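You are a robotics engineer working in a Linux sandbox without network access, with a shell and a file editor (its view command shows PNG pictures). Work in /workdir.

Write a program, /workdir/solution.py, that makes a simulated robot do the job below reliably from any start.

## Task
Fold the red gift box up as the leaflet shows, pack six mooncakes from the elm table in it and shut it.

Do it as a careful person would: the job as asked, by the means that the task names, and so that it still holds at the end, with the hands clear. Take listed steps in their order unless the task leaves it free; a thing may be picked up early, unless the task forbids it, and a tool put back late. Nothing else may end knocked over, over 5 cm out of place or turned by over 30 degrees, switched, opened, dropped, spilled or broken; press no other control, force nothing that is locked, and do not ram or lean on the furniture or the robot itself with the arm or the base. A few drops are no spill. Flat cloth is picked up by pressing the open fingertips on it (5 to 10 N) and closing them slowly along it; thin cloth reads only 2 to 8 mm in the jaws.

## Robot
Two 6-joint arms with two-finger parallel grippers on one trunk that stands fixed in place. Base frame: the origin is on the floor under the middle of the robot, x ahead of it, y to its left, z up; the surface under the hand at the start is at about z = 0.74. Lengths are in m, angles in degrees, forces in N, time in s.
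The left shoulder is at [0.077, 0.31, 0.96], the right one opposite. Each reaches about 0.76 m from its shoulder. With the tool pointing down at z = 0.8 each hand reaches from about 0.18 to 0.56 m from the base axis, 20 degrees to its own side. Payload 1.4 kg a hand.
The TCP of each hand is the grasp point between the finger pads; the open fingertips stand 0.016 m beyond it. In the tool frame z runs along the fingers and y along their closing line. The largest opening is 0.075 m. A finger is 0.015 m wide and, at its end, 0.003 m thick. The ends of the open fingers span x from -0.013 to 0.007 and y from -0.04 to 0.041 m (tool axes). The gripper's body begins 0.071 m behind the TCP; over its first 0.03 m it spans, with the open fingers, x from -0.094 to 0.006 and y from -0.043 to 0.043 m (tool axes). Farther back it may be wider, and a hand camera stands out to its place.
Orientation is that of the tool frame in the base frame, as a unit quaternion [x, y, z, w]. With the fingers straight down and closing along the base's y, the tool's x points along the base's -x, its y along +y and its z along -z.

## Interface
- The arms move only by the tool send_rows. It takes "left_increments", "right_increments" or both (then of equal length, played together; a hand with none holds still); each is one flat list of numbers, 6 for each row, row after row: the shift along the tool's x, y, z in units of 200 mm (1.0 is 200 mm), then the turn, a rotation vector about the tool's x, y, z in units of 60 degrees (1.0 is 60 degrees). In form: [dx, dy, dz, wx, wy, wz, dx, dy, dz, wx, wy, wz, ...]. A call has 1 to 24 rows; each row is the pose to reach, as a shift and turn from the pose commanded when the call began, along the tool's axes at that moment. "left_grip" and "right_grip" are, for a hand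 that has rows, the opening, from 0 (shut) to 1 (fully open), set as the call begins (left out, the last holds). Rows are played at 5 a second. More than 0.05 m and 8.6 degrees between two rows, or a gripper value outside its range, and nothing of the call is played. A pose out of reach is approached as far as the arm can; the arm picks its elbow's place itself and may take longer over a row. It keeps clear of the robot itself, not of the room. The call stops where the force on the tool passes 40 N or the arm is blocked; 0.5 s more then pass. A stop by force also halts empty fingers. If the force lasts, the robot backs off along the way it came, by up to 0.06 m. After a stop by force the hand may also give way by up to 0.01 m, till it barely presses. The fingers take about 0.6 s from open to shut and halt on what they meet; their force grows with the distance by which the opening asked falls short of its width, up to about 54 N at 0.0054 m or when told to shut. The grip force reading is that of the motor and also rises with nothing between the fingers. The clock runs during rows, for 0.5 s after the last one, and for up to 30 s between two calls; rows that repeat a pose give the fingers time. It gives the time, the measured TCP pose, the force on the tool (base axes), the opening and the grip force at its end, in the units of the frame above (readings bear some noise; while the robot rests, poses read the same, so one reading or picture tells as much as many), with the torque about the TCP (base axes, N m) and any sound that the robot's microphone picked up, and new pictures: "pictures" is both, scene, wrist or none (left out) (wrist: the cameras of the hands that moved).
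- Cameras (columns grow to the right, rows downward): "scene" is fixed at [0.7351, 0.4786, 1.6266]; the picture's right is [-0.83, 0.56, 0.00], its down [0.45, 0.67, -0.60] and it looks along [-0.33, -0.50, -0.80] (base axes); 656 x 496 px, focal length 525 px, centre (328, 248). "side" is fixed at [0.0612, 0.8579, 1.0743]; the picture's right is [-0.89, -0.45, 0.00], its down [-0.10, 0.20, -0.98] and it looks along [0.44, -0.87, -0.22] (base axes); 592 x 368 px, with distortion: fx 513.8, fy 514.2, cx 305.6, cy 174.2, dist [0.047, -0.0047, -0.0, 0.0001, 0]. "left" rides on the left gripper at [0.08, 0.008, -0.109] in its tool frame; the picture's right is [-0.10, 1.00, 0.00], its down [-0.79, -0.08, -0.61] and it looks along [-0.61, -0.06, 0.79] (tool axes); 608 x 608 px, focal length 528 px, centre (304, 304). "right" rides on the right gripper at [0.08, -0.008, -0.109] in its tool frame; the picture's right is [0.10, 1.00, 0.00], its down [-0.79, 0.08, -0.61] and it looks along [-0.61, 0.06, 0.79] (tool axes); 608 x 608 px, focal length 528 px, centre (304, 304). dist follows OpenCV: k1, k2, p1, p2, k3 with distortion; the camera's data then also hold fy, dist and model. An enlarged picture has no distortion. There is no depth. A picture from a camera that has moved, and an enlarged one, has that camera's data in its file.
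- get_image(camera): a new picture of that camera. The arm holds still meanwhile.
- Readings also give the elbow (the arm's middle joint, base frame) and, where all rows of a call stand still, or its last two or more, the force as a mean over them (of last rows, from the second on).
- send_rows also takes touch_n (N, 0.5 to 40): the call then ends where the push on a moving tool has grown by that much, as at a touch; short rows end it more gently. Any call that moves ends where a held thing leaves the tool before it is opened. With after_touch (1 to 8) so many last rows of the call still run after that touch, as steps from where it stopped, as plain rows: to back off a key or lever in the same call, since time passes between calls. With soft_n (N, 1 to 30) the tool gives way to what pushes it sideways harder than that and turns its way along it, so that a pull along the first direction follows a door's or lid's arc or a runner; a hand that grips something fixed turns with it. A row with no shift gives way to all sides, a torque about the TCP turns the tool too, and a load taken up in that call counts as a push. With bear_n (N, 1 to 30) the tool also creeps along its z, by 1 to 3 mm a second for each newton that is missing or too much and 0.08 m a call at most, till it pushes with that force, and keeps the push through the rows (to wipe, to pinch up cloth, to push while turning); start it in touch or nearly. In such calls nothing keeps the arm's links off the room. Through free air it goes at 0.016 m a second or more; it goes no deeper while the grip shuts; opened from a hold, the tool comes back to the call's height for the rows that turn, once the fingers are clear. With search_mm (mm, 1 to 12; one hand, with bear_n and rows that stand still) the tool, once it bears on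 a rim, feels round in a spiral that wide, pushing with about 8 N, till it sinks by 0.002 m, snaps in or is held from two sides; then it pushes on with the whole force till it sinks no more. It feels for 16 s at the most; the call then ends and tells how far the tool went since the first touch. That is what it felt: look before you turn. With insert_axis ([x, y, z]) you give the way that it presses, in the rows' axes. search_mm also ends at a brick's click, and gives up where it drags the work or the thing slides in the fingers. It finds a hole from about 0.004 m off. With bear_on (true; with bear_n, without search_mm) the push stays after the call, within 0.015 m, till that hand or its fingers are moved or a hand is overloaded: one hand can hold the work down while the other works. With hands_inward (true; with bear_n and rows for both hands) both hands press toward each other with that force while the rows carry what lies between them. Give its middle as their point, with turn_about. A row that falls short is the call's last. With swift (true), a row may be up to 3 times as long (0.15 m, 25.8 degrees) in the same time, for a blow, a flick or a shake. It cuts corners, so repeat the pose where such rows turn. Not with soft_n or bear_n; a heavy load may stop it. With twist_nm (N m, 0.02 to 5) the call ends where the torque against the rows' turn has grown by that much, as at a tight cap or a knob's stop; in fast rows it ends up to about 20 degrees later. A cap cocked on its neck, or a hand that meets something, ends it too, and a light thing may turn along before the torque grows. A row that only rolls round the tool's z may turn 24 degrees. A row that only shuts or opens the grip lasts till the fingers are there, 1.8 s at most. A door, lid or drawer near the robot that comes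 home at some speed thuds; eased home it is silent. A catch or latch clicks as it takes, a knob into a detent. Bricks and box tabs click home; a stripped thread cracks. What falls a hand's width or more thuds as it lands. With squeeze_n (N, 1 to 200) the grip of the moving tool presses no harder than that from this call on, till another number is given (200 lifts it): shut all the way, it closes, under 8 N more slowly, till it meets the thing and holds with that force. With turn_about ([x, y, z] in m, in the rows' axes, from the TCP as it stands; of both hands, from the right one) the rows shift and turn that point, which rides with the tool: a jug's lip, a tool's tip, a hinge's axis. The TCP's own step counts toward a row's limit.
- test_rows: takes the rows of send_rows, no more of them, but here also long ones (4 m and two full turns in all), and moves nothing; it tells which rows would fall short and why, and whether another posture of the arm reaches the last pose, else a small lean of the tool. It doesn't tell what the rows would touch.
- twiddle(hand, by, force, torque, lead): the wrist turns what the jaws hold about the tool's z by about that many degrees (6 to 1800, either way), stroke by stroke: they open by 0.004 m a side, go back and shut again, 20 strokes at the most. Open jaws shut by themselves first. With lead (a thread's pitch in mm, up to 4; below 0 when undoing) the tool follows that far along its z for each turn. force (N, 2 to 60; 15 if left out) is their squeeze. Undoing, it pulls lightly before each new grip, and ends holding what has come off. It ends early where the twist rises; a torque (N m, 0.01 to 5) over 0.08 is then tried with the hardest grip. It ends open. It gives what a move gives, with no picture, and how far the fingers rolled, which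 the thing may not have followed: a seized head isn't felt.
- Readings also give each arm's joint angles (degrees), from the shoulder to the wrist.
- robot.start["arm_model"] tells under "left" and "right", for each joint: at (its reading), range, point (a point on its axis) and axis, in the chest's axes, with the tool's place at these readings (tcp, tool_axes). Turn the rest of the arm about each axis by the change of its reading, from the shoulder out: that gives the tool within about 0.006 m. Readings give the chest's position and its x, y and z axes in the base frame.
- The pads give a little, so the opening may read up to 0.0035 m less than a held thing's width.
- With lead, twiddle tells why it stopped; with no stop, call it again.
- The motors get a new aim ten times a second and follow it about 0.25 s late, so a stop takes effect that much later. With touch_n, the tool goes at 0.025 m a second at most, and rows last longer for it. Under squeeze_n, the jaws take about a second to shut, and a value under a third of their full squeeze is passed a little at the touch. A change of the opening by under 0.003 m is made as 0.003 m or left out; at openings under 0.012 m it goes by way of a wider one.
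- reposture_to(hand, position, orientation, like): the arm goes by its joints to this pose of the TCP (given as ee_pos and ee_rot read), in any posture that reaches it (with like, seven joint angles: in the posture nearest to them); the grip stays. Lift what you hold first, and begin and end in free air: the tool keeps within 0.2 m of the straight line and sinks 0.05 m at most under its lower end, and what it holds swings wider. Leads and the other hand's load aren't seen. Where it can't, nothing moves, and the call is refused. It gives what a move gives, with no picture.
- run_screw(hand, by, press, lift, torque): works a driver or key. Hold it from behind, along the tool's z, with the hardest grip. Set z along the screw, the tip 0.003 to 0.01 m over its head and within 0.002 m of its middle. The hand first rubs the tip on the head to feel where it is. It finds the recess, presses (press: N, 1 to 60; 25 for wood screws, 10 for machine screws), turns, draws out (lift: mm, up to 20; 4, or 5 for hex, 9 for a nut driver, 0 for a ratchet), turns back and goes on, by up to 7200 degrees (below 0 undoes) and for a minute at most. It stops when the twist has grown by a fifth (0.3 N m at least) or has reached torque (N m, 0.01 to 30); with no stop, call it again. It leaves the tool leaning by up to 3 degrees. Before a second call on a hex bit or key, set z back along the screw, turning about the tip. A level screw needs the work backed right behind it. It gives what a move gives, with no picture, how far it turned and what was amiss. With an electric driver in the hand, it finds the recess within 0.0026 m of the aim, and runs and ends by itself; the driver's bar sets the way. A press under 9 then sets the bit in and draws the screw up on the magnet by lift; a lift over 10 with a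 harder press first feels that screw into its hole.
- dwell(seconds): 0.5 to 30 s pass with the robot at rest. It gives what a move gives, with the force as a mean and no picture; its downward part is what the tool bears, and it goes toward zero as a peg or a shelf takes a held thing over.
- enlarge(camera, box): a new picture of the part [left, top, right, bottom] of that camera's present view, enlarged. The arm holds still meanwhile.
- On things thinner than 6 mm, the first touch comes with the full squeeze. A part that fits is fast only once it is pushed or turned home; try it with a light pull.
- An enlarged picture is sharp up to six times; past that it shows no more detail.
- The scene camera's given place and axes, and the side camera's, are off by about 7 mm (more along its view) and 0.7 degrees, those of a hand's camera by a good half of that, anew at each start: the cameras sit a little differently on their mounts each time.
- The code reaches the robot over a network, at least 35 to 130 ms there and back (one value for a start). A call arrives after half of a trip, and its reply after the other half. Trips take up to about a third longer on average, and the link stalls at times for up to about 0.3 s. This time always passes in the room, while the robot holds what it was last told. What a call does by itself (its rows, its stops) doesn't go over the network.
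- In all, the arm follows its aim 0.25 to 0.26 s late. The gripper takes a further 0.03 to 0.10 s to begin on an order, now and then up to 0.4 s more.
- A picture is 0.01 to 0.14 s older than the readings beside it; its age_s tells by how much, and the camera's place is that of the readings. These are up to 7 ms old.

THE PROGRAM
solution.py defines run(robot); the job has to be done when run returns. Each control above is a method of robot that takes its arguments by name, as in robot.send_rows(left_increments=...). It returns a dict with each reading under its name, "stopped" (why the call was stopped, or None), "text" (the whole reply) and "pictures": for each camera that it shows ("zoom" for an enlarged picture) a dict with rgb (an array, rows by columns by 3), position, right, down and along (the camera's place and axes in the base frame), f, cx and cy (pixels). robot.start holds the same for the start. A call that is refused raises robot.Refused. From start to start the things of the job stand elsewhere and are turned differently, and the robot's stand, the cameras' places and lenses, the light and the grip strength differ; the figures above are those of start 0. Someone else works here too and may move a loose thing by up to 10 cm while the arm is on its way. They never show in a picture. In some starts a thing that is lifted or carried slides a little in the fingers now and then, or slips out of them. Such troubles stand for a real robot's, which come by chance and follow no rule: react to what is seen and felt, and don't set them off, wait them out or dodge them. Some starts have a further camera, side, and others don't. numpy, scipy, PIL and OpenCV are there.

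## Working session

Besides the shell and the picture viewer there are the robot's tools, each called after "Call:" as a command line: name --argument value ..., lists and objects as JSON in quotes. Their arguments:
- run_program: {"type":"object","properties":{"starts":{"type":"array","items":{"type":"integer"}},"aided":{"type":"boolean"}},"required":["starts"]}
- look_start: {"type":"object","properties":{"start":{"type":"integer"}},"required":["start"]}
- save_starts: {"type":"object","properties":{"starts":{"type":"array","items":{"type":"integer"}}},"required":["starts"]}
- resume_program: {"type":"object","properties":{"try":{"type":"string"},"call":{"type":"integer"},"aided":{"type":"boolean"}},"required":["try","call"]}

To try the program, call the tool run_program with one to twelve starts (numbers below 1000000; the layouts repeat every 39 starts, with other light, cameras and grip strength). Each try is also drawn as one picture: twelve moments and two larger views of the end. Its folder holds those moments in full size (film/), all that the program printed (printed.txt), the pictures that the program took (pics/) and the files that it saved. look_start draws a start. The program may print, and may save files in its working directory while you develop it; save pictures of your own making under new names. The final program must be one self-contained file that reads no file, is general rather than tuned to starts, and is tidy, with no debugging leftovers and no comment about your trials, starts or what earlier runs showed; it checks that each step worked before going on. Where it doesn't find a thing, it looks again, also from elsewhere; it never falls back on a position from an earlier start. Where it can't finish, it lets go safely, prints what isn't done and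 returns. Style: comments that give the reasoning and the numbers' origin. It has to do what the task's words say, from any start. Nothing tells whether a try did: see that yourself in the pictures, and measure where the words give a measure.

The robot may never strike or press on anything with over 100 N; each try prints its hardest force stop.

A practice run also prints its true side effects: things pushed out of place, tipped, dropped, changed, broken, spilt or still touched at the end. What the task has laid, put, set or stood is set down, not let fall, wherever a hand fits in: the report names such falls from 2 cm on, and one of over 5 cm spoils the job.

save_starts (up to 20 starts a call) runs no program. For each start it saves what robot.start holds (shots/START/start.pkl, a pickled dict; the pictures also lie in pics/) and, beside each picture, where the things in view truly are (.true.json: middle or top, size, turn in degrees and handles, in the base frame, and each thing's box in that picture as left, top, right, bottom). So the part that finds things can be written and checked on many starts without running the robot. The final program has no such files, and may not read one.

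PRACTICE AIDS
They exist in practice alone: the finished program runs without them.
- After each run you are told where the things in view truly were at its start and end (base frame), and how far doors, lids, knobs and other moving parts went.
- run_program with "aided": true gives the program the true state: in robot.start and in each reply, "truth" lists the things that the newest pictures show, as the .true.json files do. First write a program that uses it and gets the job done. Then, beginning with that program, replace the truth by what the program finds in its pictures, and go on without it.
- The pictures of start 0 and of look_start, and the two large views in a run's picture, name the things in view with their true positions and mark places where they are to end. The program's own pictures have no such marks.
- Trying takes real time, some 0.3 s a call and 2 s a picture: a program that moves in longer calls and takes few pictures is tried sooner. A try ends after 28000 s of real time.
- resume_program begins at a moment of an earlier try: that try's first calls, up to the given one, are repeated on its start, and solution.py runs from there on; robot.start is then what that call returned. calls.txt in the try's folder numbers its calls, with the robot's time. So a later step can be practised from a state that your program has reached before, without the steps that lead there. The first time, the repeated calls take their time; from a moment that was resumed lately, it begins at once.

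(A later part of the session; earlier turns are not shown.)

```bash
cd /workdir; cat src/4_sight.py
```

```text
# ------------------------------------------------------------------------------------------------
# Pictures. Redness, log(R B / G^2), is about 0.8 on the card's faces in any light, and within 0.15
# of zero on wood, on grey things and on the card's cut edges. Warmth, log(R / B), is about 0.5 on
# wood, twice that on pastry, and about zero on the leaflet, the walls and the floor.

RED = 0.36
APEX = np.array([4.8, 2.0, 16.0]) * MM  # a shut finger's top as its camera sees it, in the tool frame
DIRECTIONS = 12


def sample(image, pixels):
    """An image's values at any array of pixels; zero outside it."""
    where = np.moveaxis(pixels, -1, 0)[::-1]
    return ndimage.map_coordinates(image, where, order=1, output=np.float32)


class View:
    """A picture with its pinhole model. Camera poses have x to the right, y down and z along."""

    def __init__(self, picture, hands, name):
        self.rgb, self.f = picture["rgb"], picture["f"]
        self.hands = [copy.copy(hand) for hand in hands.values()]
        self.hand = next((hand for hand in self.hands if hand.side == name), None)
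        # Pixel centres lie at whole numbers in the array, at halves in the camera's data.
        self.centre = np.array([picture["cx"], picture["cy"]]) - 0.5
        self.size = np.array(self.rgb.shape[1::-1])
        axes = np.column_stack([picture[key] for key in ("right", "down", "along")])
        self.given = pose(Rotation.from_matrix(axes).as_matrix(), picture["position"])
        self.mount = inverse(self.hand.read) @ self.given if self.hand else None
        r, g, b = np.log(cv2.GaussianBlur(self.rgb.astype(np.float32), (0, 0), 0.8) + 6).transpose(2, 0, 1)
        self.red, self.warm, self.bright = r + b - 2 * g, r - b, r
        self.free = np.ones(self.red.shape, np.uint8)

    def pixels(self, local):
        return self.f * local[..., :2] / np.maximum(local[..., 2:], 1e-3) + self.centre

    def project(self, camera, points):
        return self.pixels(apply(inverse(camera), points))

    def mask(self, camera, centres, radii):
        """Rule out the part of the picture that these balls cover."""
        local = apply(inverse(camera), centres)
        for (u, v), point, radius in zip(self.pixels(local), local, radii):
            if point[2] > max(radius, 0.5 * length(point)):
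                cv2.circle(self.free, (int(u), int(v)), int(self.f * radius * length(point) / point[2] ** 2), 0, -1)

    def edge_distances(self):
        """For each direction of passing from red to not red, how far away the nearest such edge is."""
        red = (self.red > RED).astype(np.uint8)
        red = cv2.morphologyEx(red, cv2.MORPH_OPEN, np.ones((2, 2), np.uint8), anchor=(0, 0))
        edge = (red > cv2.erode(red, np.ones((3, 3), np.uint8))) & (self.free > 0)
        dv, du = np.gradient(cv2.GaussianBlur(np.clip(self.red, 0, 2 * RED), (0, 0), 1.2))
        direction = np.arctan2(-dv[edge], -du[edge]) / (2 * np.pi) * DIRECTIONS
        maps = []
        for k in range(DIRECTIONS):
            others = np.ones_like(red)
            others[edge] = abs((direction - k + DIRECTIONS / 2) % DIRECTIONS - DIRECTIONS / 2) > 1
            maps.append(cv2.distanceTransform(others, cv2.DIST_L2, 3))
        return np.array(maps)

    def trace(self, points, tangents):
        """Pixels, outward normals, foreshortening and pixels a metre of edge points in the camera's frame."""
        pixels = self.pixels(points)
        scale = self.f / np.maximum(points[..., 2], 1e-3)
        way = (self.pixels(points + MM * tangents) - pixels) / (MM * scale[..., None])
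        inside = (abs(pixels - self.size / 2) < self.size / 2 - 4).all(-1) & (points[..., 2] > 0.05)
        pixels = np.where(inside[..., None], pixels, 0)
        u, v = np.moveaxis(np.rint(pixels).astype(int), -1, 0)
        return pixels, unit(way[..., ::-1] * [-1, 1]), length(way) * inside * self.free[v, u], scale

    def agreement(self, points, tangents, tolerance):
        """How well each edge point is borne out (0 to 1), and its weight."""
        pixels, normals, weight, scale = self.trace(points, tangents)
        u, v = np.moveaxis(np.rint(pixels).astype(int), -1, 0)
        k = np.rint(np.arctan2(normals[..., 1], normals[..., 0]) / (2 * np.pi) * DIRECTIONS).astype(int)
        miss = (self.edge_distances[k % DIRECTIONS, v, u] / (tolerance * scale + 1)) ** 2
        return np.maximum(1 - miss, 0), weight


def finger_apex(brightness, guess):
    """The pixel of a dark fingertip's top near a guess; None where it isn't clear."""
    u, v = np.rint(guess).astype(int)
    left, top = u - 60, v - 70
    patch = cv2.resize(brightness[top:v + 70, left:u + 60], None, fx=4, fy=4)
    dark, bright = np.percentile(patch[-80:], 8), np.percentile(patch[:80], 25)
    if bright < 1.3 * dark + 8:
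        return None
    finger = cv2.morphologyEx((patch < (dark + bright) / 2).astype(np.uint8), cv2.MORPH_OPEN, np.ones((13, 13)))
    _, labels, stats, _ = cv2.connectedComponentsWithStats(finger)
    rows, columns = np.nonzero(labels == 1 + stats[1:, cv2.CC_STAT_AREA].argmax())
    first = rows.min()
    cap = (rows >= first + 16) & (rows < first + 32)
    if first == 0 or not 24 < cap.sum() / 16 < 80:
        return None
    # The cap's area gives its top more finely than its first row does.
    height = np.count_nonzero(rows < first + 24) / (cap.sum() / 16)
    return np.array([left + (columns[cap].mean() + 0.5) / 4 - 0.5, top + (first + 24 - height) / 4 - 0.5])


def card_edges(eye, motions, pick):
    """Where an eye sees red end, for one or more shapes of the carton (its panels' motions).

    That is the rim of a face that looks at the eye, where the cut edge shows beside it or where no
    card lies behind. Gives points on the blank, in space, their tangents, and which of them show.
    """
    eyes = apply(inverse(motions), eye)
    own, out = motions[..., RIM_PANEL[pick], :, :], RIM_OUT[pick]
    sight = unit(eyes[..., RIM_PANEL[pick], :] - RIM_AT[pick])
    face = np.sign(sight[..., 2:])
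    flat = RIM_AT[pick] + face * CARD / 2 * Z
    points, tangents = apply(own, flat), rotate(own, face * cross(Z, out))
    past = points + 2.5 * MM * unit(cross(tangents, eye - points))
    rays = (spread(inverse(motions), past[..., None, :, :]) - eyes[..., None, :]).astype(np.float32)
    share = (CARD / 2 - eyes[..., None, 2]).astype(np.float32) / (rays[..., 2] + 1e-9)
    hit = (beside(eyes[..., None, :].astype(np.float32) + share[..., None] * rays) < 0.5 * MM) & (share > 0)
    hit &= np.arange(len(NAMES))[:, None] != RIM_PANEL[pick]
    striped = RIM_CUT[pick] & ((sight * out).sum(-1) > 0.45)
    hidden = (hit & (share < 1)).any(-2) | (abs(sight[..., 2]) < 0.1)
    return flat, points, tangents, ~hidden & (striped | ~hit.any(-2))


def hunt(score, guess, middle, span, count):
    """The best point of a range, by evenly spread tries that close in on the best finds."""
    pattern = 2 * (np.outer(np.arange(count), [0.6180340, 0.4142136, 0.7320508][:len(guess)]) % 1) - 1
    best = np.array([middle], float)
    for share, tolerance, tries in ((1, 0.012, count), (0.2, 0.006, count // 2), (0.06, 0.003, count // 3)):
        points = np.vstack([guess, best, np.resize(best, (tries, len(guess))) + share * pattern[:tries] * span])
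        best = points[np.argsort(-score(points, tolerance))[:6]]
    return best[0]


class Belief:
    """One Gaussian over the arms' errors, the cameras' mounts, the box's pose and its creases (in radians)."""

    # Creases that are sought together, and the angles that they can have.
    GROUPS = ([{("side", s): (-5, 110)} for s in (NEAR, FAR)]
              + [{(ear, s): (-35, 115)} for ear in ("front ear", "back ear") for s in (NEAR, FAR)]
              + [{"front": (-5, 95), "rim": (-5, 100), "inner": (-10, 115)}, {"back": (-5, 95), "lid": (-15, 100)}]
              + [{("wing", s): (-20, 115)} for s in (NEAR, FAR)] + [{"flap": (-20, 115)}])

    def __init__(self):
        # The task gives the cameras' errors; a joint's zero, sag and play add up to its 2 to 6 degrees.
        spreads = {"scene": [0.008, 0.008, 0.015, 0.012, 0.012, 0.012],
                   "box": [0.1, 0.1, 0.0003, 0.002, 0.002, 0.5], "folds": [0.004] * len(CREASES)}
        for side in SIDES:
            spreads[side, "zero"] = np.radians([1.0, 0.7, 0.7, 2.5, 2.5, 3.5])
            spreads[side, "sag"] = np.radians([0, 0.04, 0.05, 0.15, 0.15, 0])
            spreads[side, "play"] = np.radians([0.15, 0.2, 0.15, 0.2, 0.25, 0.25])
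            spreads[side, "base"] = [0.005, 0.005, 0.002, 0.004, 0.006, 0]
            spreads[side, "mount"] = [0.004, 0.004, 0.008, 0.007, 0.007, 0.007]
        ends = np.cumsum([len(v) for v in spreads.values()])
        self.part = {key: np.arange(end - len(v), end) for (key, v), end in zip(spreads.items(), ends)}
        self.spread = np.concatenate(list(spreads.values())) + 1e-7
        self.x, self.P = np.zeros(ends[-1]), np.diag(self.spread ** 2)
        self["box"] = [0.45, 0, TABLE, 0, 0, np.pi]
        for side in SIDES:
            self[side, "sag"] = np.radians([0, 0.04, 0.05, 0.12, 0.1, 0])

    def __getitem__(self, key):
        return self.x[self.part[key]]

    def __setitem__(self, key, value):
        self.x[self.part[key]] = value

    def renew(self, key, value):
        """Forget all about these unknowns but that they are near a value."""
        index = self.part[key]
        self.x[index] = value
        self.P[index, :] = self.P[:, index] = 0
        self.P[index, index] = self.spread[index] ** 2

    def loosen(self, way, angle):
        """The box may have moved by so much, and its creases by so many degrees."""
        index = np.r_[self.part["box"][[0, 1, 5]], self.part["folds"]]
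        self.P[index, index] += np.square([way, way, way / 0.15] + [np.radians(angle)] * len(CREASES))

    @property
    def box(self):
        x, y, z, pitch, roll, yaw = self["box"]
        return nudge(np.array([x, y, z, pitch, roll, 0])) @ pose(turn(Z, np.degrees(yaw)))

    @box.setter
    def box(self, B):
        self["box"] = [*B[:2, 3], TABLE, 0, 0, np.radians(yaw_of(B))]

    @property
    def folds(self):
        return dict(zip(CREASES, np.degrees(self["folds"]).tolist()))

    def expect(self, folds):
        self["folds"] = np.radians(list({**self.folds, **folds}.values()))

    def motions(self):
        return self.box @ fold(np.degrees(self["folds"]))

    def joint_errors(self, hand, q):
        """True minus read joint angles."""
        side = hand.side
        return np.degrees(self[side, "zero"] + self[side, "play"] + self[side, "sag"] * hand.chain.weight_torques(q))

    def camera(self, view):
        """A picture's true camera pose, and as twists (v, w) how each unknown moves it."""
        twists = np.zeros((len(self.x), 6))
        if view.hand:
            side, chain, q = view.hand.side, view.hand.chain, view.hand.q
            key = side, "mount"
            T, p, a = chain.forward(q + self.joint_errors(view.hand, q))
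            T = nudge(self[side, "base"]) @ T @ view.mount @ nudge(self[key])
            twists[self.part[side, "base"]] = np.eye(6)
            for name, gain in (("zero", 1), ("play", 1), ("sag", chain.weight_torques(q)[:, None])):
                twists[self.part[side, name]] = gain * np.hstack([cross(p, a), a])
        else:
            key, T = "scene", view.given @ nudge(self["scene"])
        axes = T[:3, :3].T
        twists[self.part[key]] = np.block([[axes, 0 * axes], [cross(T[:3, 3], axes), axes]])
        return T, twists

    def admit(self, view):
        """Mask the arms out of a new picture. A hand's camera has moved, so its play is new."""
        if view.hand:
            self.renew((view.hand.side, "play"), 0)
        camera = self.camera(view)[0]
        for hand in view.hands:
            centres = body_centres(hand.chain, hand.q + self.joint_errors(hand, hand.q), hand.width)
            centres = apply(nudge(self[hand.side, "base"]), centres)
            if hand is view.hand:
                count = 2 * len(FINGER)
                view.mask(camera, centres[:count], RADII[:count] + 4 * MM)
                view.free[int(view.project(view.mount, [0.012, 0, -0.045])[1]):] = 0  # the palm
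            else:
                view.mask(camera, centres, RADII + 14 * MM)
        return view

    def solve(self, measure, prior, rounds):
        """Gauss-Newton from the present mean; measure() gives weighted residuals and slopes."""
        scale = np.outer(self.spread, self.spread)
        information = np.linalg.inv(self.P / scale)
        for _ in range(rounds):
            r, J = measure()
            J = J * self.spread
            H = information + J.T @ J
            self.x = self.x - self.spread * np.linalg.solve(H, J.T @ r + information @ ((self.x - prior) / self.spread))
        return np.linalg.inv(H) * scale

    def see_fingertips(self, views):
        """Tie a hand's camera to its open fingers, which stand out in the mean of several pictures."""
        view, brightness = views[0], np.mean([np.exp(view.bright) for view in views], 0)
        key = view.hand.side, "mount"
        tips = np.array([APEX * [1, s, 1] + s * view.hand.width / 2 * Y for s in (1, -1)])
        found = [finger_apex(brightness, p) for p in view.project(view.mount, tips)]
        if found[0] is None or found[1] is None:
            return False

        def residuals(six):
            return (view.project(view.mount @ nudge(six), tips) - found).ravel() / 0.6

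        def measure():
            r, J = residuals(self[key]), np.zeros((4, len(self.x)))
            J[:, self.part[key]] = np.transpose([residuals(self[key] + 1e-6 * e) - r for e in np.eye(6)]) / 1e-6
            return r, J

        prior = self.x.copy()
        P = self.solve(measure, prior, 3)
        fits = abs(residuals(self[key])).max() < 2.5
        self.x, self.P = (self.x, P) if fits else (prior, self.P)
        return fits

    def slopes(self, view, flat, panels, normals):
        """Pixels of points of the blank, and how each unknown moves them along image normals."""
        camera, twists = self.camera(view)
        motions = self.motions()
        points = apply(motions[panels], flat)
        local = apply(inverse(camera), points)
        pull = np.hstack([normals, -(normals * local[:, :2]).sum(1, keepdims=True) / local[:, 2:]])
        pull = (pull * view.f / local[:, 2:]) @ camera[:3, :3].T
        wrench = np.hstack([pull, cross(points, pull)])
        J = -wrench @ twists.T
        J[:, self.part["box"]] = np.hstack([pull, cross(points - self.box[:3, 3], pull)])
        axes = rotate(motions[1:], [PANELS[name][2] for name in CREASES])
        pivots = apply(motions[1:], [PANELS[name][1] for name in CREASES])
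        J[:, self.part["folds"]] = wrench @ np.hstack([cross(pivots, axes), axes]).T * CARRIES[:, panels].T
        return view.pixels(local), J

    def refine(self, views, reaches=(0.005, 0.003, 0.002), first=None):
        """Fit all unknowns to the edges nearest to the expected ones (as if the box stood at `first`)."""
        prior = self.x.copy()
        for reach in reaches:
            motions = self.motions() if first is None else first @ inverse(self.box) @ self.motions()
            first, matches = None, []
            for view in views:
                camera = self.camera(view)[0]
                flat, points, tangents, shown = card_edges(camera[:3, 3], motions, slice(None))
                pixels, normals, weight, scale = view.trace(apply(inverse(camera), points), tangents @ camera[:3, :3])
                use = np.flatnonzero(shown & (weight > 0.3))
                steps = np.outer(reach * scale[use] + 1, np.linspace(-1, 1, 25))
                line = pixels[use, None] + steps[..., None] * normals[use, None]
                over, free = sample(view.red, line) - RED, sample(view.free, line) > 0.99
                a, b = over[:, :-1], over[:, 1:]
                offsets = steps[:, :-1] + np.diff(steps) * a / np.maximum(a - b, 1e-6)
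                offsets = np.where((a > 0) & (b <= 0) & free[:, :-1] & free[:, 1:], offsets, np.inf)
                offset = offsets[np.arange(len(use)), abs(offsets).argmin(1)]
                use, offset = use[np.isfinite(offset)], offset[np.isfinite(offset)]
                matches.append((view, flat[use], RIM_PANEL[use], normals[use],
                                pixels[use] + offset[:, None] * normals[use], scale[use]))

            def measure():
                rows = []
                for view, flat, panels, normals, found, scale in matches:
                    pixels, J = self.slopes(view, flat, panels, normals)
                    r = ((pixels - found) * normals).sum(1)
                    # Neighbouring points err alike, so each counts for little; far-off ones for less.
                    noise = (1 + 0.4 * reach * scale) * np.sqrt(1 + (r / (0.3 + 0.3 * reach * scale)) ** 2)
                    rows.append(np.column_stack([r, J]) / noise[:, None])
                rows = np.vstack(rows)
                return rows[:, 0], rows[:, 1:]

            P = self.solve(measure, prior, 3)
        self.P = P

    def support(self, views, tolerance=0.003):
        """For each panel, the number of its edge points that are seen and that should be."""
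        seen, due = np.zeros((2, len(NAMES)))
        for view in views:
            camera = self.camera(view)[0]
            _, points, tangents, shown = card_edges(camera[:3, 3], self.motions(), slice(None))
            value, weight = view.agreement(apply(inverse(camera), points), tangents @ camera[:3, :3], tolerance)
            seen += np.bincount(RIM_PANEL, shown * weight * value, len(NAMES))
            due += np.bincount(RIM_PANEL, shown * weight, len(NAMES))
        return seen, due

    def seek_box(self, views, way, angle, count):
        """The best pose for the box as it is folded, up to so far from the expected one."""
        sets = []
        for view in views:
            camera = self.camera(view)[0]
            _, points, tangents, shown = card_edges(camera[:3, 3], self.motions(), slice(None, None, 2))
            sets.append((view, inverse(camera), apply(inverse(self.box), points[shown]), tangents[shown] @ self.box[:3, :3]))
        guess = np.array([*self.box[:2, 3], yaw_of(self.box)])

        def score(tries, tolerance):
            total = -0.02 * length((tries - guess) / [0.001, 0.001, 0.4]) * (way < 0.05)
            for (view, back, points, tangents), part in itertools.product(sets, range(0, len(tries), 1000)):
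                T = back @ on_table(*tries[part:part + 1000].T)
                value, weight = view.agreement(spread(T, points), tangents @ T[:, :3, :3].swapaxes(1, 2),
                                               tolerance * np.clip(way / 0.06, 0.7, 1.7))
                total[part:part + 1000] += ((value - 0.25) * weight).sum(1)
            return total

        return on_table(*hunt(score, guess, guess, [way, way, angle], count))

    def discover(self, views):
        """Find the flat blank, in whichever picture shows it best and however it is turned."""
        finds = []
        for view, yaw in itertools.product(views, (180, 240, 120, 0, 60, 300)):
            self.box = on_table(0.45, 0.0, yaw)
            self.box = self.seek_box([view], 0.2, 32, 3000)
            seen, due = (n.sum() for n in self.support([view], 0.006))
            finds.append((seen / (due + 40), self.box))
            if finds[-1][0] > 0.7:
                break
        share, self.box = max(finds, key=lambda find: find[0])
        return share

    def seek_folds(self, views, group):
        """The best angles for a group of creases; it takes some evidence to leave the expected ones."""
        which = [CREASES.index(name) for name in group]
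        pick = np.flatnonzero(CARRIES[which].any(0)[RIM_PANEL])[::2 if len(which) > 1 else 1]
        angles, cameras = np.degrees(self["folds"]), [self.camera(view)[0] for view in views]

        def score(tries, tolerance):
            shapes = np.tile(angles, (len(tries), 1))
            shapes[:, which] = tries
            motions, total = self.box @ fold(shapes), -np.minimum(length(tries - angles[which]), 30) / 15
            for view, camera in zip(views, cameras):
                _, points, tangents, shown = card_edges(camera[:3, 3], motions, pick)
                value, weight = view.agreement(apply(inverse(camera), points), tangents @ camera[:3, :3],
                                               tolerance * (0.5 if len(which) == 1 else 1))
                total += ((value - 0.4) * weight * shown).sum(1)
            return total

        limits = np.array(list(group.values()))
        best = hunt(score, angles[which], limits.mean(1), np.ptp(limits, axis=1) / 2, 40 if len(which) == 1 else 300)
        self.expect(dict(zip(group, best)))

    def follow(self, views):
        """Find the box and its creases again; gives the share of its edges that the pictures bear out."""
        best = None
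        expected = self.x.copy(), self.P.copy()
        for way, angle, count in ((0.02, 8, 600), (0.13, 40, 8000)):
            self.x, self.P = (a.copy() for a in expected)
            self.box = self.seek_box(views, way, angle, count)
            for _ in range(2):
                for group in self.GROUPS:
                    seen, due = (n[[NAMES.index(name) for name in group]] for n in self.support(views))
                    if np.any(seen < 0.75 * due - 1) or due.sum() < 8:
                        self.seek_folds(views, group)
                before = self.x.copy()
                self.P = expected[1].copy()
                self.loosen(0.02, 6)
                self.refine(views)
                if abs(self.x - before)[self.part["box"][:2]].max() < 0.002:
                    break
            seen, due = self.support(views)
            share = seen.sum() / (due.sum() + 10)
            if best is None or share > best[0]:
                best = share, self.x, self.P
            if share > 0.55:
                break
        share, self.x, self.P = best
        return share

    def adjust(self, view, way):
        """Learn from one picture whose camera may be off by so much; gives edge points seen and due."""
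        before = self.x.copy(), self.P.copy()
        self.refine([view], (0.008, 0.004, 0.003, 0.002), self.seek_box([view], way, way * 200, int(way * 50000)))
        seen, due = (n.sum() for n in self.support([view]))
        if seen < 0.62 * due:
            self.x, self.P = before
        return seen, due


# ------------------------------------------------------------------------------------------------
# The table from above: pictures are laid onto a level grid of cells.

CELL = 2 * MM
CELLS = np.stack(np.meshgrid(np.arange(0.1, 0.8, CELL), np.arange(-0.64, 0.52, CELL), indexing="ij"), -1)


def from_above(belief, view, height):
    """For each cell at a height: whether the picture shows it, its warmth over the wood's, and its redness."""
    pixels = view.project(belief.camera(view)[0], np.dstack([CELLS, np.full(CELLS.shape[:2], height)]))
    pixels = np.clip(pixels, -9, 9999).astype(np.float32)
    free, warm, red = (cv2.remap(image, pixels, None, cv2.INTER_LINEAR) for image in (view.free, view.warm, view.red))
    wood = view.warm[(view.red < 0.05) & (view.warm > 0.25) & (view.free > 0)]
    return free > 0, warm - (np.median(wood) if len(wood) > 500 else 0.55), red


def disc_mean(image, radius):
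    reach = np.arange(-int(radius / CELL), int(radius / CELL) + 1) * CELL
    disc = (np.hypot(*np.meshgrid(reach, reach)) <= radius).astype(np.float32)
    return cv2.filter2D(image.astype(np.float32), -1, disc / disc.sum())


def find_cakes(free, warm, red):
    """Round patches of a cake's size that are warmer than the wood and whose warmth varies with the pattern."""
    pastry = free & (warm > 0.17) & (red < RED)
    inner, outer = disc_mean(pastry, 22 * MM), disc_mean(pastry, 44 * MM)
    mottled = disc_mean(abs(warm - cv2.GaussianBlur(warm, (0, 0), 3)) * pastry, 22 * MM)
    likeness = cv2.GaussianBlur(inner - 0.5 * outer, (0, 0), 1)
    peaks = ((likeness == ndimage.maximum_filter(likeness, 17)) & (inner > 0.72) & (inner - outer > 0.25)
             & (mottled > 0.045) & (disc_mean(free, 28 * MM) > 0.95))
    cakes, points = [], CELLS[pastry]
    for cake in CELLS[peaks]:
        # Seen aslant a cake is an oblong, whose middle is the cake's at half its height.
        for _ in range(3):
            cake = points[length(points - cake) < 32 * MM].mean(0)
        if all(length(cake - other) > 35 * MM for other in cakes):
            cakes.append(cake)
    return cakes


def cell_of(point):
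    return tuple(np.clip(np.rint((point[:2] - CELLS[0, 0]) / CELL).astype(int), 0, np.array(CELLS.shape[:2]) - 1))


def in_tray(point):
    return abs(point[0]) < 95 * MM and abs(point[1]) < 72 * MM


class Room:
    """The table's near edge, its right end (a wall stands there), the leaflet, and the cakes.

    Loose cakes are kept in the base frame and packed ones in the box frame, by the middles of their tops.
    """

    NARROWEST = -0.43  # the right arm's foot needs so much room, so the wall is no nearer

    def __init__(self):
        self.edge, self.end, self.leaflet = 0.15, self.NARROWEST, np.array([[1.0, 0, TABLE]])
        self.loose, self.packed = [], []

    def all_cakes(self, box):
        return np.reshape(self.loose + [apply(box, cake) for cake in self.packed], (-1, 3))

    def margin(self, centres):
        """For each pose of an arm, its margin from the wall with its sill and from the leaflet."""
        centres, radii = centres[:, COARSE], RADII[COARSE]
        wall = centres[..., 1] - self.end - 0.015 * (centres[..., 2] > 0.95)
        leaflet = cdist(centres.reshape(-1, 3), self.leaflet).min(1).reshape(wall.shape) - 0.005
        return (np.minimum(wall, leaflet) - radii).min(1) / 0.02

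    def survey(self, belief, views):
        """Nothing makes a cell look like the table but the table, so one picture's word is enough."""
        seen = table = np.zeros(CELLS.shape[:2], bool)
        for view in views:
            free, warm, _ = from_above(belief, view, TABLE)
            seen, table = seen | free, table | (free & (warm > -0.25))
        (x, y), (box_x, box_y) = np.moveaxis(CELLS, -1, 0), belief.box[:2, 3]

        def border(values, where, start):
            """Coming from a start on the table, the last value at which the table shows."""
            lines = np.unique(values[where & (values <= start)])[::-2]
            shown = np.array([table[line].sum() > 0.5 * seen[line].sum() > 5
                              for line in (where & (values == value) for value in lines)])
            return lines[ndimage.binary_opening(shown, np.ones(6))].min(initial=start)

        self.edge = border(x, abs(y - box_y) < 0.25, box_x)
        self.end = min(border(y, abs(x - self.edge - 0.15) < 0.12, box_y), self.NARROWEST)
        standing = disc_mean(seen & ~table & (x > self.edge + 0.25) & (y > self.end + 0.04), 14 * MM) > 0.9
        standing = disc_mean(standing, 12 * MM) > 0.001
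        # The leaflet leans back from its foot, and rises by less than 1.5 in 1.
        depth = np.cumsum(standing, 0) * CELL
        face = np.dstack([CELLS, TABLE + 1.5 * depth])[::5, ::7][(standing & (depth < 0.13))[::5, ::7]]
        self.leaflet = face if len(face) else self.leaflet

    def notice(self, belief, view):
        """Cakes in a picture replace those known near them; those where it shows bare wood are gone."""
        free, warm, red = from_above(belief, view, TABLE + CAKE_HEIGHT / 2)
        bare = disc_mean(free & (abs(warm) < 0.17) & (red < RED / 2), 22 * MM) > 0.9
        found = [np.append(cake, TABLE + CAKE_HEIGHT) for cake in find_cakes(free, warm, red)]
        found = [cake for cake in found if cake[0] > self.edge + 0.015 and self.end < cake[1] < 0.42
                 and not in_tray(apply(inverse(belief.box), cake))]
        self.loose = found + [cake for cake in self.loose if not bare[cell_of(cake)]
                              and all(length(cake - new) > 40 * MM for new in found)]
        return found
```

```bash
cd /workdir; cat src/5_cell.py
```

```text
# ------------------------------------------------------------------------------------------------
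# Moving the arms. Their joints are springs, so a push is asked for by commanding the joints beyond
# where they are to be. A pace is the most that a row may shift, turn, and change a joint.

QUICK, STEADY, SLOW, CREEP = (0.043, 7.6, 20), (0.02, 6.5, 12), (0.011, 5, 4), (0.006, 3, 3)
MOST_ROWS = 24
FULL_SQUEEZE = 200
# The room that a ball should have: the farther from the fingertips, the more an error of angle tells.
NEED = np.r_[np.interp(length(HAND[:, :3]), [0.01, 0.1], [0.002, 0.012]), np.full(len(ARM_RADII), 0.015)]
IS_FINGER, IS_END = (np.pad(flags, (0, len(ARM_RADII))) for flags in (JAW_OF != 0, FINGER_END))
ARMS_APART = 0.04
ALL = slice(None)


def other(side):
    return SIDES[side == "left"]


class Key:
    """A pose of the fingertips in the box frame.

    With it go the opening, a push (at a point of the tip frame), the carton's shape meanwhile (its
    changed creases and the floor's motion), and the panels that the fingers may touch.
    """

    def __init__(self, T, width=0.0, force=NONE, at=NONE, folds=(), touch=(), floor=np.eye(4)):
        self.T, self.width, self.force, self.at = T, width, np.asarray(force, float), at
        self.folds, self.touch, self.floor = dict(folds), touch, floor

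    def but(self, by=NONE, back=0.0, **changes):
        """This key shifted, drawn back along the fingers, or otherwise changed."""
        return Key(**{**vars(self), "T": shift(by) @ self.T @ shift(-back * Z), **changes})

    def slack(self, by=NONE, back=0.0, **changes):
        return self.but(by, back, force=NONE, **changes)


class Batch:
    """Keys side by side as arrays."""

    def __init__(self, keys, folds):
        self.T, self.width, self.force, self.at, self.floor = (
            np.array([getattr(key, name) for key in keys]) for name in ("T", "width", "force", "at", "floor"))
        self.angles = np.array([list({**folds, **key.folds}.values()) for key in keys])
        self.touch = np.array([[name in key.touch for name in NAMES] for key in keys])

    def from_carton(self, centres, which, balls=ALL):
        """For these keys, the least margin of balls (in the box frame) from the panels and the table."""
        margins = []
        for part in np.array_split(np.arange(len(which)), len(which) // 100 + 1):
            index, at = which[part], centres[part]
            touch = self.touch[index, :, None]
            gaps = from_panels(self.floor[index, None] @ fold(self.angles[index]), at)
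            gaps[touch & IS_FINGER[balls] | touch.any(1, keepdims=True) & IS_END[balls]] = 1
            gaps = np.minimum(gaps.min(1), np.where(IS_END[balls], 1, at[..., 2]))
            margins.append(((gaps - RADII[balls]) / NEED[balls]).min(1))
        return np.concatenate(margins)


class Hand:
    """An arm's latest readings, the pose that it has been told, and the joint angles meant by that."""

    def __init__(self, side, chain, start):
        self.side, self.chain = side, chain
        self.sign = np.sign(chain.point[0, 1])
        self.update(start)
        self.anchor()

    def update(self, reply):
        position, quaternion, self.width = (reply[f"{self.side}_{name}"] for name in ("ee_pos", "ee_rot", "width"))
        self.read = pose(Rotation.from_quat(quaternion).as_matrix(), position)
        q = self.chain.joints(self.read)
        self.q = q if np.isfinite(q).all() else np.array(reply[f"{self.side}_joint angles"])[Chain.USED]

    def anchor(self):
        """Rows are relative, so taking the reading in free air for the command cancels sag and friction."""
        self.command = self.aim = self.q

    def rows(self, path):
        steps = inverse(self.chain.forward(self.command)[0]) @ self.chain.forward(path)[0]
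        return np.hstack([steps[:, :3, 3] / 0.2, rotvec(steps) / np.radians(60)]).ravel().tolist()

    def rows_needed(self, a, b, pace):
        T = self.chain.forward(np.linspace(a, b, 9))[0]
        steps = inverse(T[:-1]) @ T[1:]
        sizes = 8 * length(steps[:, :3, 3]).max(), 8 * np.degrees(length(rotvec(steps))).max(), abs(b - a).max()
        return max(1, int(np.ceil(max(np.divide(sizes, pace)))))

    def spare(self, q):
        """The margin to the joints' stops; a stretched elbow and a straight wrist are avoided too."""
        spare = np.minimum(q - self.chain.range[:, 0], self.chain.range[:, 1] - q)
        return np.nan_to_num(((spare - [3, 3, 12, 3, 8, 3]) / [12, 12, 25, 12, 12, 12]).min(-1), nan=-9)


class Cell:
    """The robot, and all that it knows of the things before it."""

    def __init__(self, robot):
        self.robot, start = robot, robot.start
        chest = pose(np.transpose(start["chest axes"]), start["chest position"])
        self.hands = {side: Hand(side, Chain(start["arm_model"][side], chest), start) for side in SIDES}
        self.belief, self.room = Belief(), Room()
        views = {name: View(start["pictures"][name], self.hands, name) for name in ("scene", *SIDES)}
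        self.mounts = {side: views[side].mount for side in SIDES}
        self.scene = views["scene"]
        self.belief.discover([self.belief.admit(view) for view in views.values()])
        self.clicks, self.goes, self.tried = 0, collections.Counter(), collections.Counter()

    def call(self, name, **arguments):
        try:
            reply = getattr(self.robot, name)(**arguments)
        except self.robot.Refused as refusal:
            raise Trouble(f"the robot refused a call: {refusal}") from refusal
        for side, hand in self.hands.items():
            if f"{side}_ee_pos" in reply:
                hand.update(reply)
        self.clicks += str(reply.get("heard")).count("click")
        return reply

    def wait(self, seconds):
        self.call("dwell", seconds=seconds)

    # -- Between the box frame and the joints

    def tip(self, side):
        """Where the fingertips truly are, in the box frame."""
        hand, belief = self.hands[side], self.belief
        T = hand.chain.forward(hand.q + belief.joint_errors(hand, hand.q))[0]
        return inverse(belief.box) @ nudge(belief[side, "base"]) @ T @ TIP

    def centres(self, side, q, width):
        """The true centres of an arm's balls at joint readings."""
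        hand = self.hands[side]
        centres = body_centres(hand.chain, q + self.belief.joint_errors(hand, q), width)
        return apply(nudge(self.belief[side, "base"]), centres)

    def joints(self, side, batch, box, which=ALL):
        """The joint readings at keys, and the commands that also give their pushes."""
        hand = self.hands[side]
        W = inverse(nudge(self.belief[side, "base"])) @ box @ batch.T[which]
        q = hand.chain.joints(W @ inverse(TIP))
        _, points, axes = hand.chain.forward(q)
        levers = cross(axes, apply(W, batch.at[which])[:, None] - points)
        q = q - self.belief.joint_errors(hand, q)
        return q, q + np.degrees((levers * rotate(box, batch.force[which])[:, None]).sum(-1) / STIFFNESS)

    def commands(self, side, keys):
        return self.joints(side, Batch(keys, self.belief.folds), self.belief.box)[1]

    def clearance(self, side, batch, which, box, q, command, cakes):
        """The least margin from all things at each of these keys, and the balls that the robot checks."""
        centres = self.centres(side, q, batch.width[which])
        aimed = body_centres(self.hands[side].chain, command, batch.width[which])
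        margins = [batch.from_carton(apply(inverse(box), centres), which),
                   ((from_trunk(aimed[:, :-4]) - RADII[:-4] - 0.006) / 0.02).min(1),
                   (length(aimed[:, len(HAND) - 1, None] - aimed[:, -3:]).min(1) - 0.08) / 0.03,  # camera to upper arm
                   ((from_cakes(centres, cakes) - RADII) / (NEED + 0.002)).min(1),
                   self.room.margin(centres)]
        return np.min(margins, 0), aimed

    # -- Rows

    def path(self, ends, pace):
        """Joint angles row by row, for one hand or both, through the same number of ends each."""
        paths = {side: [self.hands[side].command] for side in ends}
        for stage in zip(*ends.values()):
            count = max(self.hands[side].rows_needed(paths[side][-1], q, pace) for side, q in zip(ends, stage))
            for side, q in zip(ends, stage):
                paths[side] += list(np.linspace(paths[side][-1], q, count + 1)[1:])
        return {side: np.array(path[1:]) for side, path in paths.items()}

    def send(self, paths, options):
        """One call of rows. Gives the number of rows that are done."""
        rows = {f"{side}_increments": self.hands[side].rows(path) for side, path in paths.items()}
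        reply = self.call("send_rows", **rows, **options)
        short = " ".join(text for name, text in reply.items() if "out of reach" in name)
        by = re.search(r"take that pose.*short by ([\d.]+) m and ([\d.]+) deg", short)
        if by and float(by[1]) < 0.005 and float(by[2]) < 5:
            short = ""
        row = re.search(r"row (\d+)", reply["stopped"] or short)
        done = int(row[1]) - 1 if row else min(map(len, paths.values()))
        for side, path in paths.items() if done else ():
            self.hands[side].command = self.hands[side].aim = path[done - 1]
        if reply["stopped"]:
            # Any stop takes the push out of both hands.
            for hand in self.hands.values():
                hand.command = hand.q
        if short or reply["stopped"] and "left the tool" not in reply["stopped"]:
            raise Trouble(short or reply["stopped"])
        return done

    def play(self, paths, grips, holding=False, **options):
        """Play joint paths. Jaws that only slide off the card stop a call too; then it is taken up again."""
        options.update({f"{side}_grip": min(width / JAWS, 1.0) for side, width in grips.items()})
        for _ in range(12):
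            count = min(map(len, paths.values()))
            done = self.send({side: path[:MOST_ROWS] for side, path in paths.items()}, options)
            if done == count:
                return
            paths = {side: path[done:] for side, path in paths.items()}
            if done < MOST_ROWS:
                if holding:
                    raise Trouble("what was held has left the jaws")
                pushing = {side: [hand.aim] * (count - done) for side, hand in self.hands.items()
                           if abs(hand.aim - hand.command).max() > 1}
                paths = self.path({**pushing, **paths}, QUICK)
        raise Trouble("a move was stopped again and again")

    def both(self, keys, pace=SLOW, hold=0, grips=(), **options):
        """Lead hands through keys, as many for each, and stay for some rows at the last."""
        ends = {side: self.commands(side, keys[side]) for side in keys}
        if not all(np.isfinite(q).all() for q in ends.values()):
            raise Trouble("a pose is out of reach")
        paths = {side: np.vstack([path] + [path[-1]] * hold) for side, path in self.path(ends, pace).items()}
        self.play(paths, dict(grips), **options)

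    def do(self, side, *keys, pace=STEADY, grip=None, **options):
        self.both({side: keys}, pace, grips={} if grip is None else {side: grip}, **options)

    def land(self, side, key):
        """Set the fingertips down before they push, or they would swing aside in the air."""
        self.do(side, key.slack(0.005 * Z), key.slack(-0.007 * Z), key, pace=SLOW)

    def pinch(self, side, key, thickness=CARD, squeeze=FULL_SQUEEZE):
        self.do(side, key, pace=CREEP, grip=0, squeeze_n=squeeze, hold=3 if squeeze == FULL_SQUEEZE else 8)
        self.check_grip(side, thickness)

    def check_grip(self, side, thickness=CARD):
        """The pads give, so a held thing reads somewhat thinner than it is."""
        if not max(0.3 * thickness, thickness - 0.009) < self.hands[side].width < thickness + 0.005:
            raise Trouble(f"the {side} jaws don't hold what they should")

    def let_go(self, side, key, width=0.026):
        self.do(side, key.slack(), grip=width, squeeze_n=FULL_SQUEEZE, hold=2)
        self.do(side, key.slack(back=0.05))

    # -- Through free air

    def route(self, side, key):
        """Rows to a key: straight by the joints where that is clear, else over the top or by the lookout."""
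        hand, here, rival = self.hands[side], self.tip(side), self.hands[other(side)]
        width, box = max(hand.width, key.width), self.belief.box
        there = body_centres(rival.chain, np.array([rival.q, rival.command]), rival.width)
        best = -np.inf, None
        for cost, height, aside in sorted((h + 0.15 * a, h, a) for h in (0, 0.08, 0.13, 0.19, 0.25) for a in (0, 1)):
            if best[0] > 0.8 - cost - 0.01:
                break
            stops = [Key(T).but(Z * (height - T[2, 3])) if height > T[2, 3] else None for T in (here, key.T)]
            stops = [stop for stop in (stops[0], aside and self.lookouts(side)[0], stops[1], key) if stop]
            ends = self.commands(side, stops)
            if not np.isfinite(ends[-1]).all():
                raise Trouble("a pose is out of reach")
            ends = {side: np.vstack([ends[:-1][hand.spare(ends[:-1]) > -0.2], ends[-1]])}
            probes = self.path(ends, (0.02, 10, 20))[side]
            probes = probes[1:-2] if len(probes) > 3 else probes[-1:]
            margins, aimed = self.clearance(side, Batch([Key(key.T, width)], self.belief.folds), np.zeros(len(probes), int),
                                            box, probes, probes, self.room.all_cakes(box))
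            score = min(margins.min(), between(aimed, there) / ARMS_APART, 0.8) - cost
            if score > best[0]:
                best = score, ends
        return self.path(best[1], QUICK)[side]

    def travel(self, keys):
        """Bring hands to keys in free air: together where they keep apart, else in the given order."""
        keys = {side: key for side, key in keys.items() if abs(self.hands[side].width - key.width) > 0.004
                or not abs(self.commands(side, [key]) - self.hands[side].command).max() < 1.5}
        paths = {side: self.route(side, key) for side, key in keys.items()}
        if not paths:
            return
        count = max(map(len, paths.values())) + 1
        paths = {side: np.pad(path, ((0, count - len(path)), (0, 0)), "edge") for side, path in paths.items()}
        if len(paths) == 2:
            gaps = list(map(between, *(body_centres(self.hands[side].chain, paths[side], JAWS) for side in SIDES)))
            if min(gaps) < min(2 * ARMS_APART, gaps[0], gaps[-1]) - 0.005:
                for side, key in keys.items():
                    self.travel({side: key})
                return
        self.play(paths, {side: key.width for side, key in keys.items()}, squeeze_n=FULL_SQUEEZE)
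        for side in keys:
            self.hands[side].anchor()

    def back_off(self):
        """After any trouble: take the push away, open the jaws, and draw the fingers out the way they point."""
        for hand in self.hands.values():
            hand.aim = hand.command
        for side in sorted(SIDES, key=lambda side: -self.tip(side)[2, 3]):
            here = Key(self.tip(side))
            if here.T[2, 3] > 0.2:
                continue
            with contextlib.suppress(Trouble):
                self.do(side, here, grip=max(self.hands[side].width + 0.008, 0.024), squeeze_n=FULL_SQUEEZE, hold=2)
            for away in (here.but(back=0.06), here.but(0.06 * Z)):
                with contextlib.suppress(Trouble):
                    self.do(side, away)
                    self.hands[side].anchor()
                    break

    # -- Looking

    def picture(self, camera):
        return View(self.call("get_image", camera=camera)["pictures"][camera], self.hands, camera)

    def close_up(self):
        """The scene camera's view of the carton and a hand's breadth around it."""
        camera = self.belief.camera(self.scene)[0]
        pixels = self.scene.project(camera, apply(self.belief.motions()[RIM_PANEL], RIM_AT))
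        margin = 0.06 * self.scene.f / length(camera[:3, 3] - self.belief.box[:3, 3])
        box = np.r_[np.maximum(pixels.min(0) - margin, 0), np.minimum(pixels.max(0) + margin, self.scene.size)]
        if min(box[2:] - box[:2]) < 60:
            return self.picture("scene")
        return View(self.call("enlarge", camera="scene", box=box.tolist())["pictures"]["zoom"], self.hands, "scene")

    def gaze(self, side, position, roll=0):
        """The key with the fingertips at a place, and the box in the part of the picture that they leave free."""
        mount, box = inverse(TIP) @ self.mounts[side], self.belief.box
        own, eye = aim(rotate(mount, [0, -0.33, 1]), rotate(mount, Y)), position
        for _ in range(3):
            T = pose(aim(apply(box, 0.04 * Y) - eye, Z) @ turn(Z, roll) @ own.T, position)
            eye = apply(T, mount[:3, 3])
        return Key(inverse(box) @ T, JAWS)

    def roomiest(self, side, keys, bonus=None):
        """Keys in free air, best first; those that touch something are left out."""
        batch, box = Batch(keys, self.belief.folds), self.belief.box
        q = self.joints(side, batch, box)[0]
        spare = self.hands[side].spare(q)
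        which = np.flatnonzero(spare > 0)
        if not len(which):
            return []
        margins, centres = self.clearance(side, batch, which, box, q[which], q[which], self.room.all_cakes(box))
        margins = np.minimum(np.minimum(margins / 2, spare[which]), 1)
        return [keys[which[k]] for k in np.argsort(-margins - (bonus(centres) if bonus else 0), kind="stable")
                if margins[k] > 0.2]

    def lookouts(self, side):
        """Places by the arm's own shoulder from which it sees the box without hiding it from the scene camera."""
        box, sign = self.belief.box, self.hands[side].sign
        keys = [self.gaze(side, np.array([x, sign * y, z]))
                for z, x, y in grid((0.98, 1.05), (0.26, 0.32), (0.25, 0.33, 0.18))]
        eye = self.scene.given[:3, 3]
        sights = unit(apply(box, grid((-0.12, 0.12), (-0.14, 0, 0.14, 0.26), [0.02])) - eye)

        def unhidden(centres):
            offsets = length(cross(sights[:, None, None], centres[:, COARSE] - eye))
            return (offsets > RADII[COARSE] + 0.015).all(-1).mean(0)

        return self.roomiest(side, keys, unhidden) or keys

    def look(self):
        """Stand back and find the box and its creases, from other places too if need be."""
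        for attempt in range(4):
            lookouts = {side: self.lookouts(side) for side in sorted(SIDES, key=lambda side: -self.tip(side)[2, 3])}
            self.travel({side: keys[attempt * 3 % len(keys)] for side, keys in lookouts.items()})
            views = [self.picture("scene") if attempt else self.close_up()] + [self.picture(side) for side in SIDES]
            trial = copy.deepcopy(self.belief)
            if trial.follow([trial.admit(view) for view in views]) > 0.5 - 0.05 * attempt:
                self.belief = trial
                for view in views:
                    self.room.notice(self.belief, view)
                return
        raise Trouble("the box can't be found")

    def glance(self, side):
        """From close by, correct the hand's place against the box, and notice if someone has moved it."""
        view = self.belief.admit(self.picture(side))
        self.belief.loosen(0.002, 1.5)
        seen, due = self.belief.adjust(view, 0.012)
        if seen < 0.35 * due - 4:
            raise Trouble("the box isn't where it was")
        return view

    def calibrate(self):
        """Look at the flat blank from differently turned wrists, which shows each joint's true zero."""
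        for _ in range(3):
            self.travel({side: self.lookouts(side)[0] for side in SIDES})
            self.belief = belief = Belief()
            views = [belief.admit(self.picture(name)) for name in ("scene", *SIDES)]
            if belief.discover(views) < 0.35:
                continue
            belief.adjust(views[0], 0.04)
            for side in SIDES:
                box, sign = belief.box, self.hands[side].sign
                for azimuth, tilt, roll in ((-80, 35, 0), (-5, 35, -35), (-40, 55, 40)):
                    keys = [self.gaze(side, box[:3, 3] - distance * heading(sign * (azimuth + a), tilt + t), sign * (roll + r))
                            for distance, a, t, r in grid((0.23, 0.29), (0, -20, 20), (0, -12, 12), (0, -25, 25))]
                    for key in self.roomiest(side, keys)[:1]:
                        self.travel({side: key})
                        views.append(self.picture(side))
                self.travel({side: self.lookouts(side)[0]})
            # The pictures only fit together if nobody has moved the blank meanwhile.
            views.append(belief.admit(self.picture("scene")))
            before, after = (np.divide(*np.sum(belief.support([view]), 1) + [0, 1]) for view in (views[0], views[-1]))
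            if after < 0.7 * before:
                continue
            for side in SIDES:
                own = [view for view in views if view.hand and view.hand.side == side]
                belief.see_fingertips(own)
                for view in own:
                    belief.adjust(belief.admit(view), 0.05)
            self.room.survey(belief, views)
            for view in views[:3]:
                self.room.notice(belief, view)
            return
        raise Trouble("the flat box can't be found")


# ------------------------------------------------------------------------------------------------
# Choosing how to do a step. A task spans a grid of ways; each way is a list of keys, and its score
# is its least margin from joint stops and from things (1 is ample, 0 touches) less a cost.

Way = collections.namedtuple("Way", "score side how swept")


class Task:
    sides, grid = SIDES, []
    helper = None               # what the other hand does meanwhile
    together = [(ALL, ALL)]     # which keys of the two fall in the same time
    place = (0.41, 0.01, 172)   # where both wrists reach round the box best, for this step and the next ones

    def __init__(self, cell):
        self.cell, self.name = cell, type(self).__name__

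    @property
    def folds(self):
        return self.cell.belief.folds

    def keys(self, *how):
        raise NotImplementedError

    def cost(self, *how):
        return 0.0

    def obstacles(self, box):
        return self.cell.room.all_cakes(box)

    def drafts(self):
        """What holds wherever the box stands: the ways' keys, their costs, and how the hand fits the carton."""
        hows = list(itertools.product(*self.grid))
        batch = Batch([key for how in hows for key in self.keys(*how)], self.folds)
        balls, index = COARSE[COARSE < len(HAND)], np.arange(len(batch.T))
        centres = hand_centres(batch.T, batch.width)
        fit = batch.from_carton(centres[:, balls], index, balls)
        return (hows, batch, index.reshape(len(hows), -1), fit.reshape(len(hows), -1).min(1),
                np.array([self.cost(*how) for how in hows]), centres[:, BULK])

    def ways(self, box, side, count, rival=None):
        """The best few ways for a hand, if need be beside the other arm; one that has failed counts for less."""
        cell, hand, (hows, batch, index, fit, costs, bulk) = self.cell, self.cell.hands[side], self.drafts
        q, command = cell.joints(side, batch, box)
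        # The arm counts as blocked when a joint lags by 22 degrees; a fingertip can't land beside the table.
        landing = np.where(batch.T[:, 2, 3] < 0.008, apply(box, batch.T[:, :3, 3])[:, 0] - cell.room.edge, 1)
        reach = np.nanmin([hand.spare(q), hand.spare(command), (20.5 - abs(command - q).max(1)) / 4,
                           (landing - batch.width / 4) / 0.015], 0)
        margins = rough = np.minimum(reach[index].min(1), fit)
        if rival is not None:
            gaps = cdist(apply(box, bulk).reshape(-1, 3), rival[:, 0, COARSE].mean(0)) - GIRTH[COARSE]
            gaps = (gaps.min(1).reshape(len(hows), -1, len(BULK)) - GIRTH[BULK]).min((1, 2))
            rough = np.minimum(margins, gaps / (2.5 * ARMS_APART))
        costs = costs + [0.25 * cell.tried[self.name, side, how] for how in hows]
        best = [k for k in np.argsort(costs - np.minimum(rough, 1) - 0.02 * np.minimum(rough, 3))[:count]
                if margins[k] > -1]
        if not best:
            return []
        which = index[best].ravel()
        clear, aimed = cell.clearance(side, batch, which, box, q[which], command[which], self.obstacles(box))
        margins = np.minimum(margins[best], clear.reshape(len(best), -1).min(1))
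        scores = np.minimum(margins, 1) + 0.02 * np.minimum(margins, 3) - costs[best]
        swept = np.concatenate([aimed, body_centres(hand.chain, q[which], batch.width[which])], 1)
        swept = swept.reshape(len(best), -1, 2, len(RADII), 3)
        return [Way(scores[k], side, hows[best[k]], swept[k]) for k in np.argsort(-scores)]

    def plan(self, box, count=40):
        """The best score with the box at a pose, the way that has it, and the helper's way."""
        best = -9, None, None
        for side in self.sides:
            ways = [way for way in self.ways(box, side, count) if way.score > best[0]]
            if ways and not self.helper:
                best = ways[0].score, ways[0], None
            elif ways:
                aids = self.helper.ways(box, other(side), count, ways[0].swept[self.together[0][0]])
                for way, aid in itertools.product(ways[:8], aids):
                    if min(way.score, aid.score) > best[0]:
                        gap = min(between(way.swept[own], aid.swept[its]) for own, its in self.together)
                        score = min(way.score, aid.score, gap / ARMS_APART)
                        best = max(best, (score, way, aid), key=lambda plan: plan[0])
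        return best

    def approach(self, way, aid):
        """Bring the hands to their first keys, let the helper take hold, and give the keys as now seen."""
        cell, firsts = self.cell, {aid.side: self.helper.keys(*aid.how)[0]} if aid else {}
        cell.travel({**firsts, way.side: self.keys(*way.how)[0]})
        if aid:
            cell.glance(aid.side)
            self.helper.take_hold(aid)
        cell.glance(way.side)
        return self.keys(*way.how)

    def blame(self, way, aid):
        for task, its in ((self, way), (self.helper, aid)):
            if its:
                self.cell.tried[task.name, its.side, its.how] += 1
```

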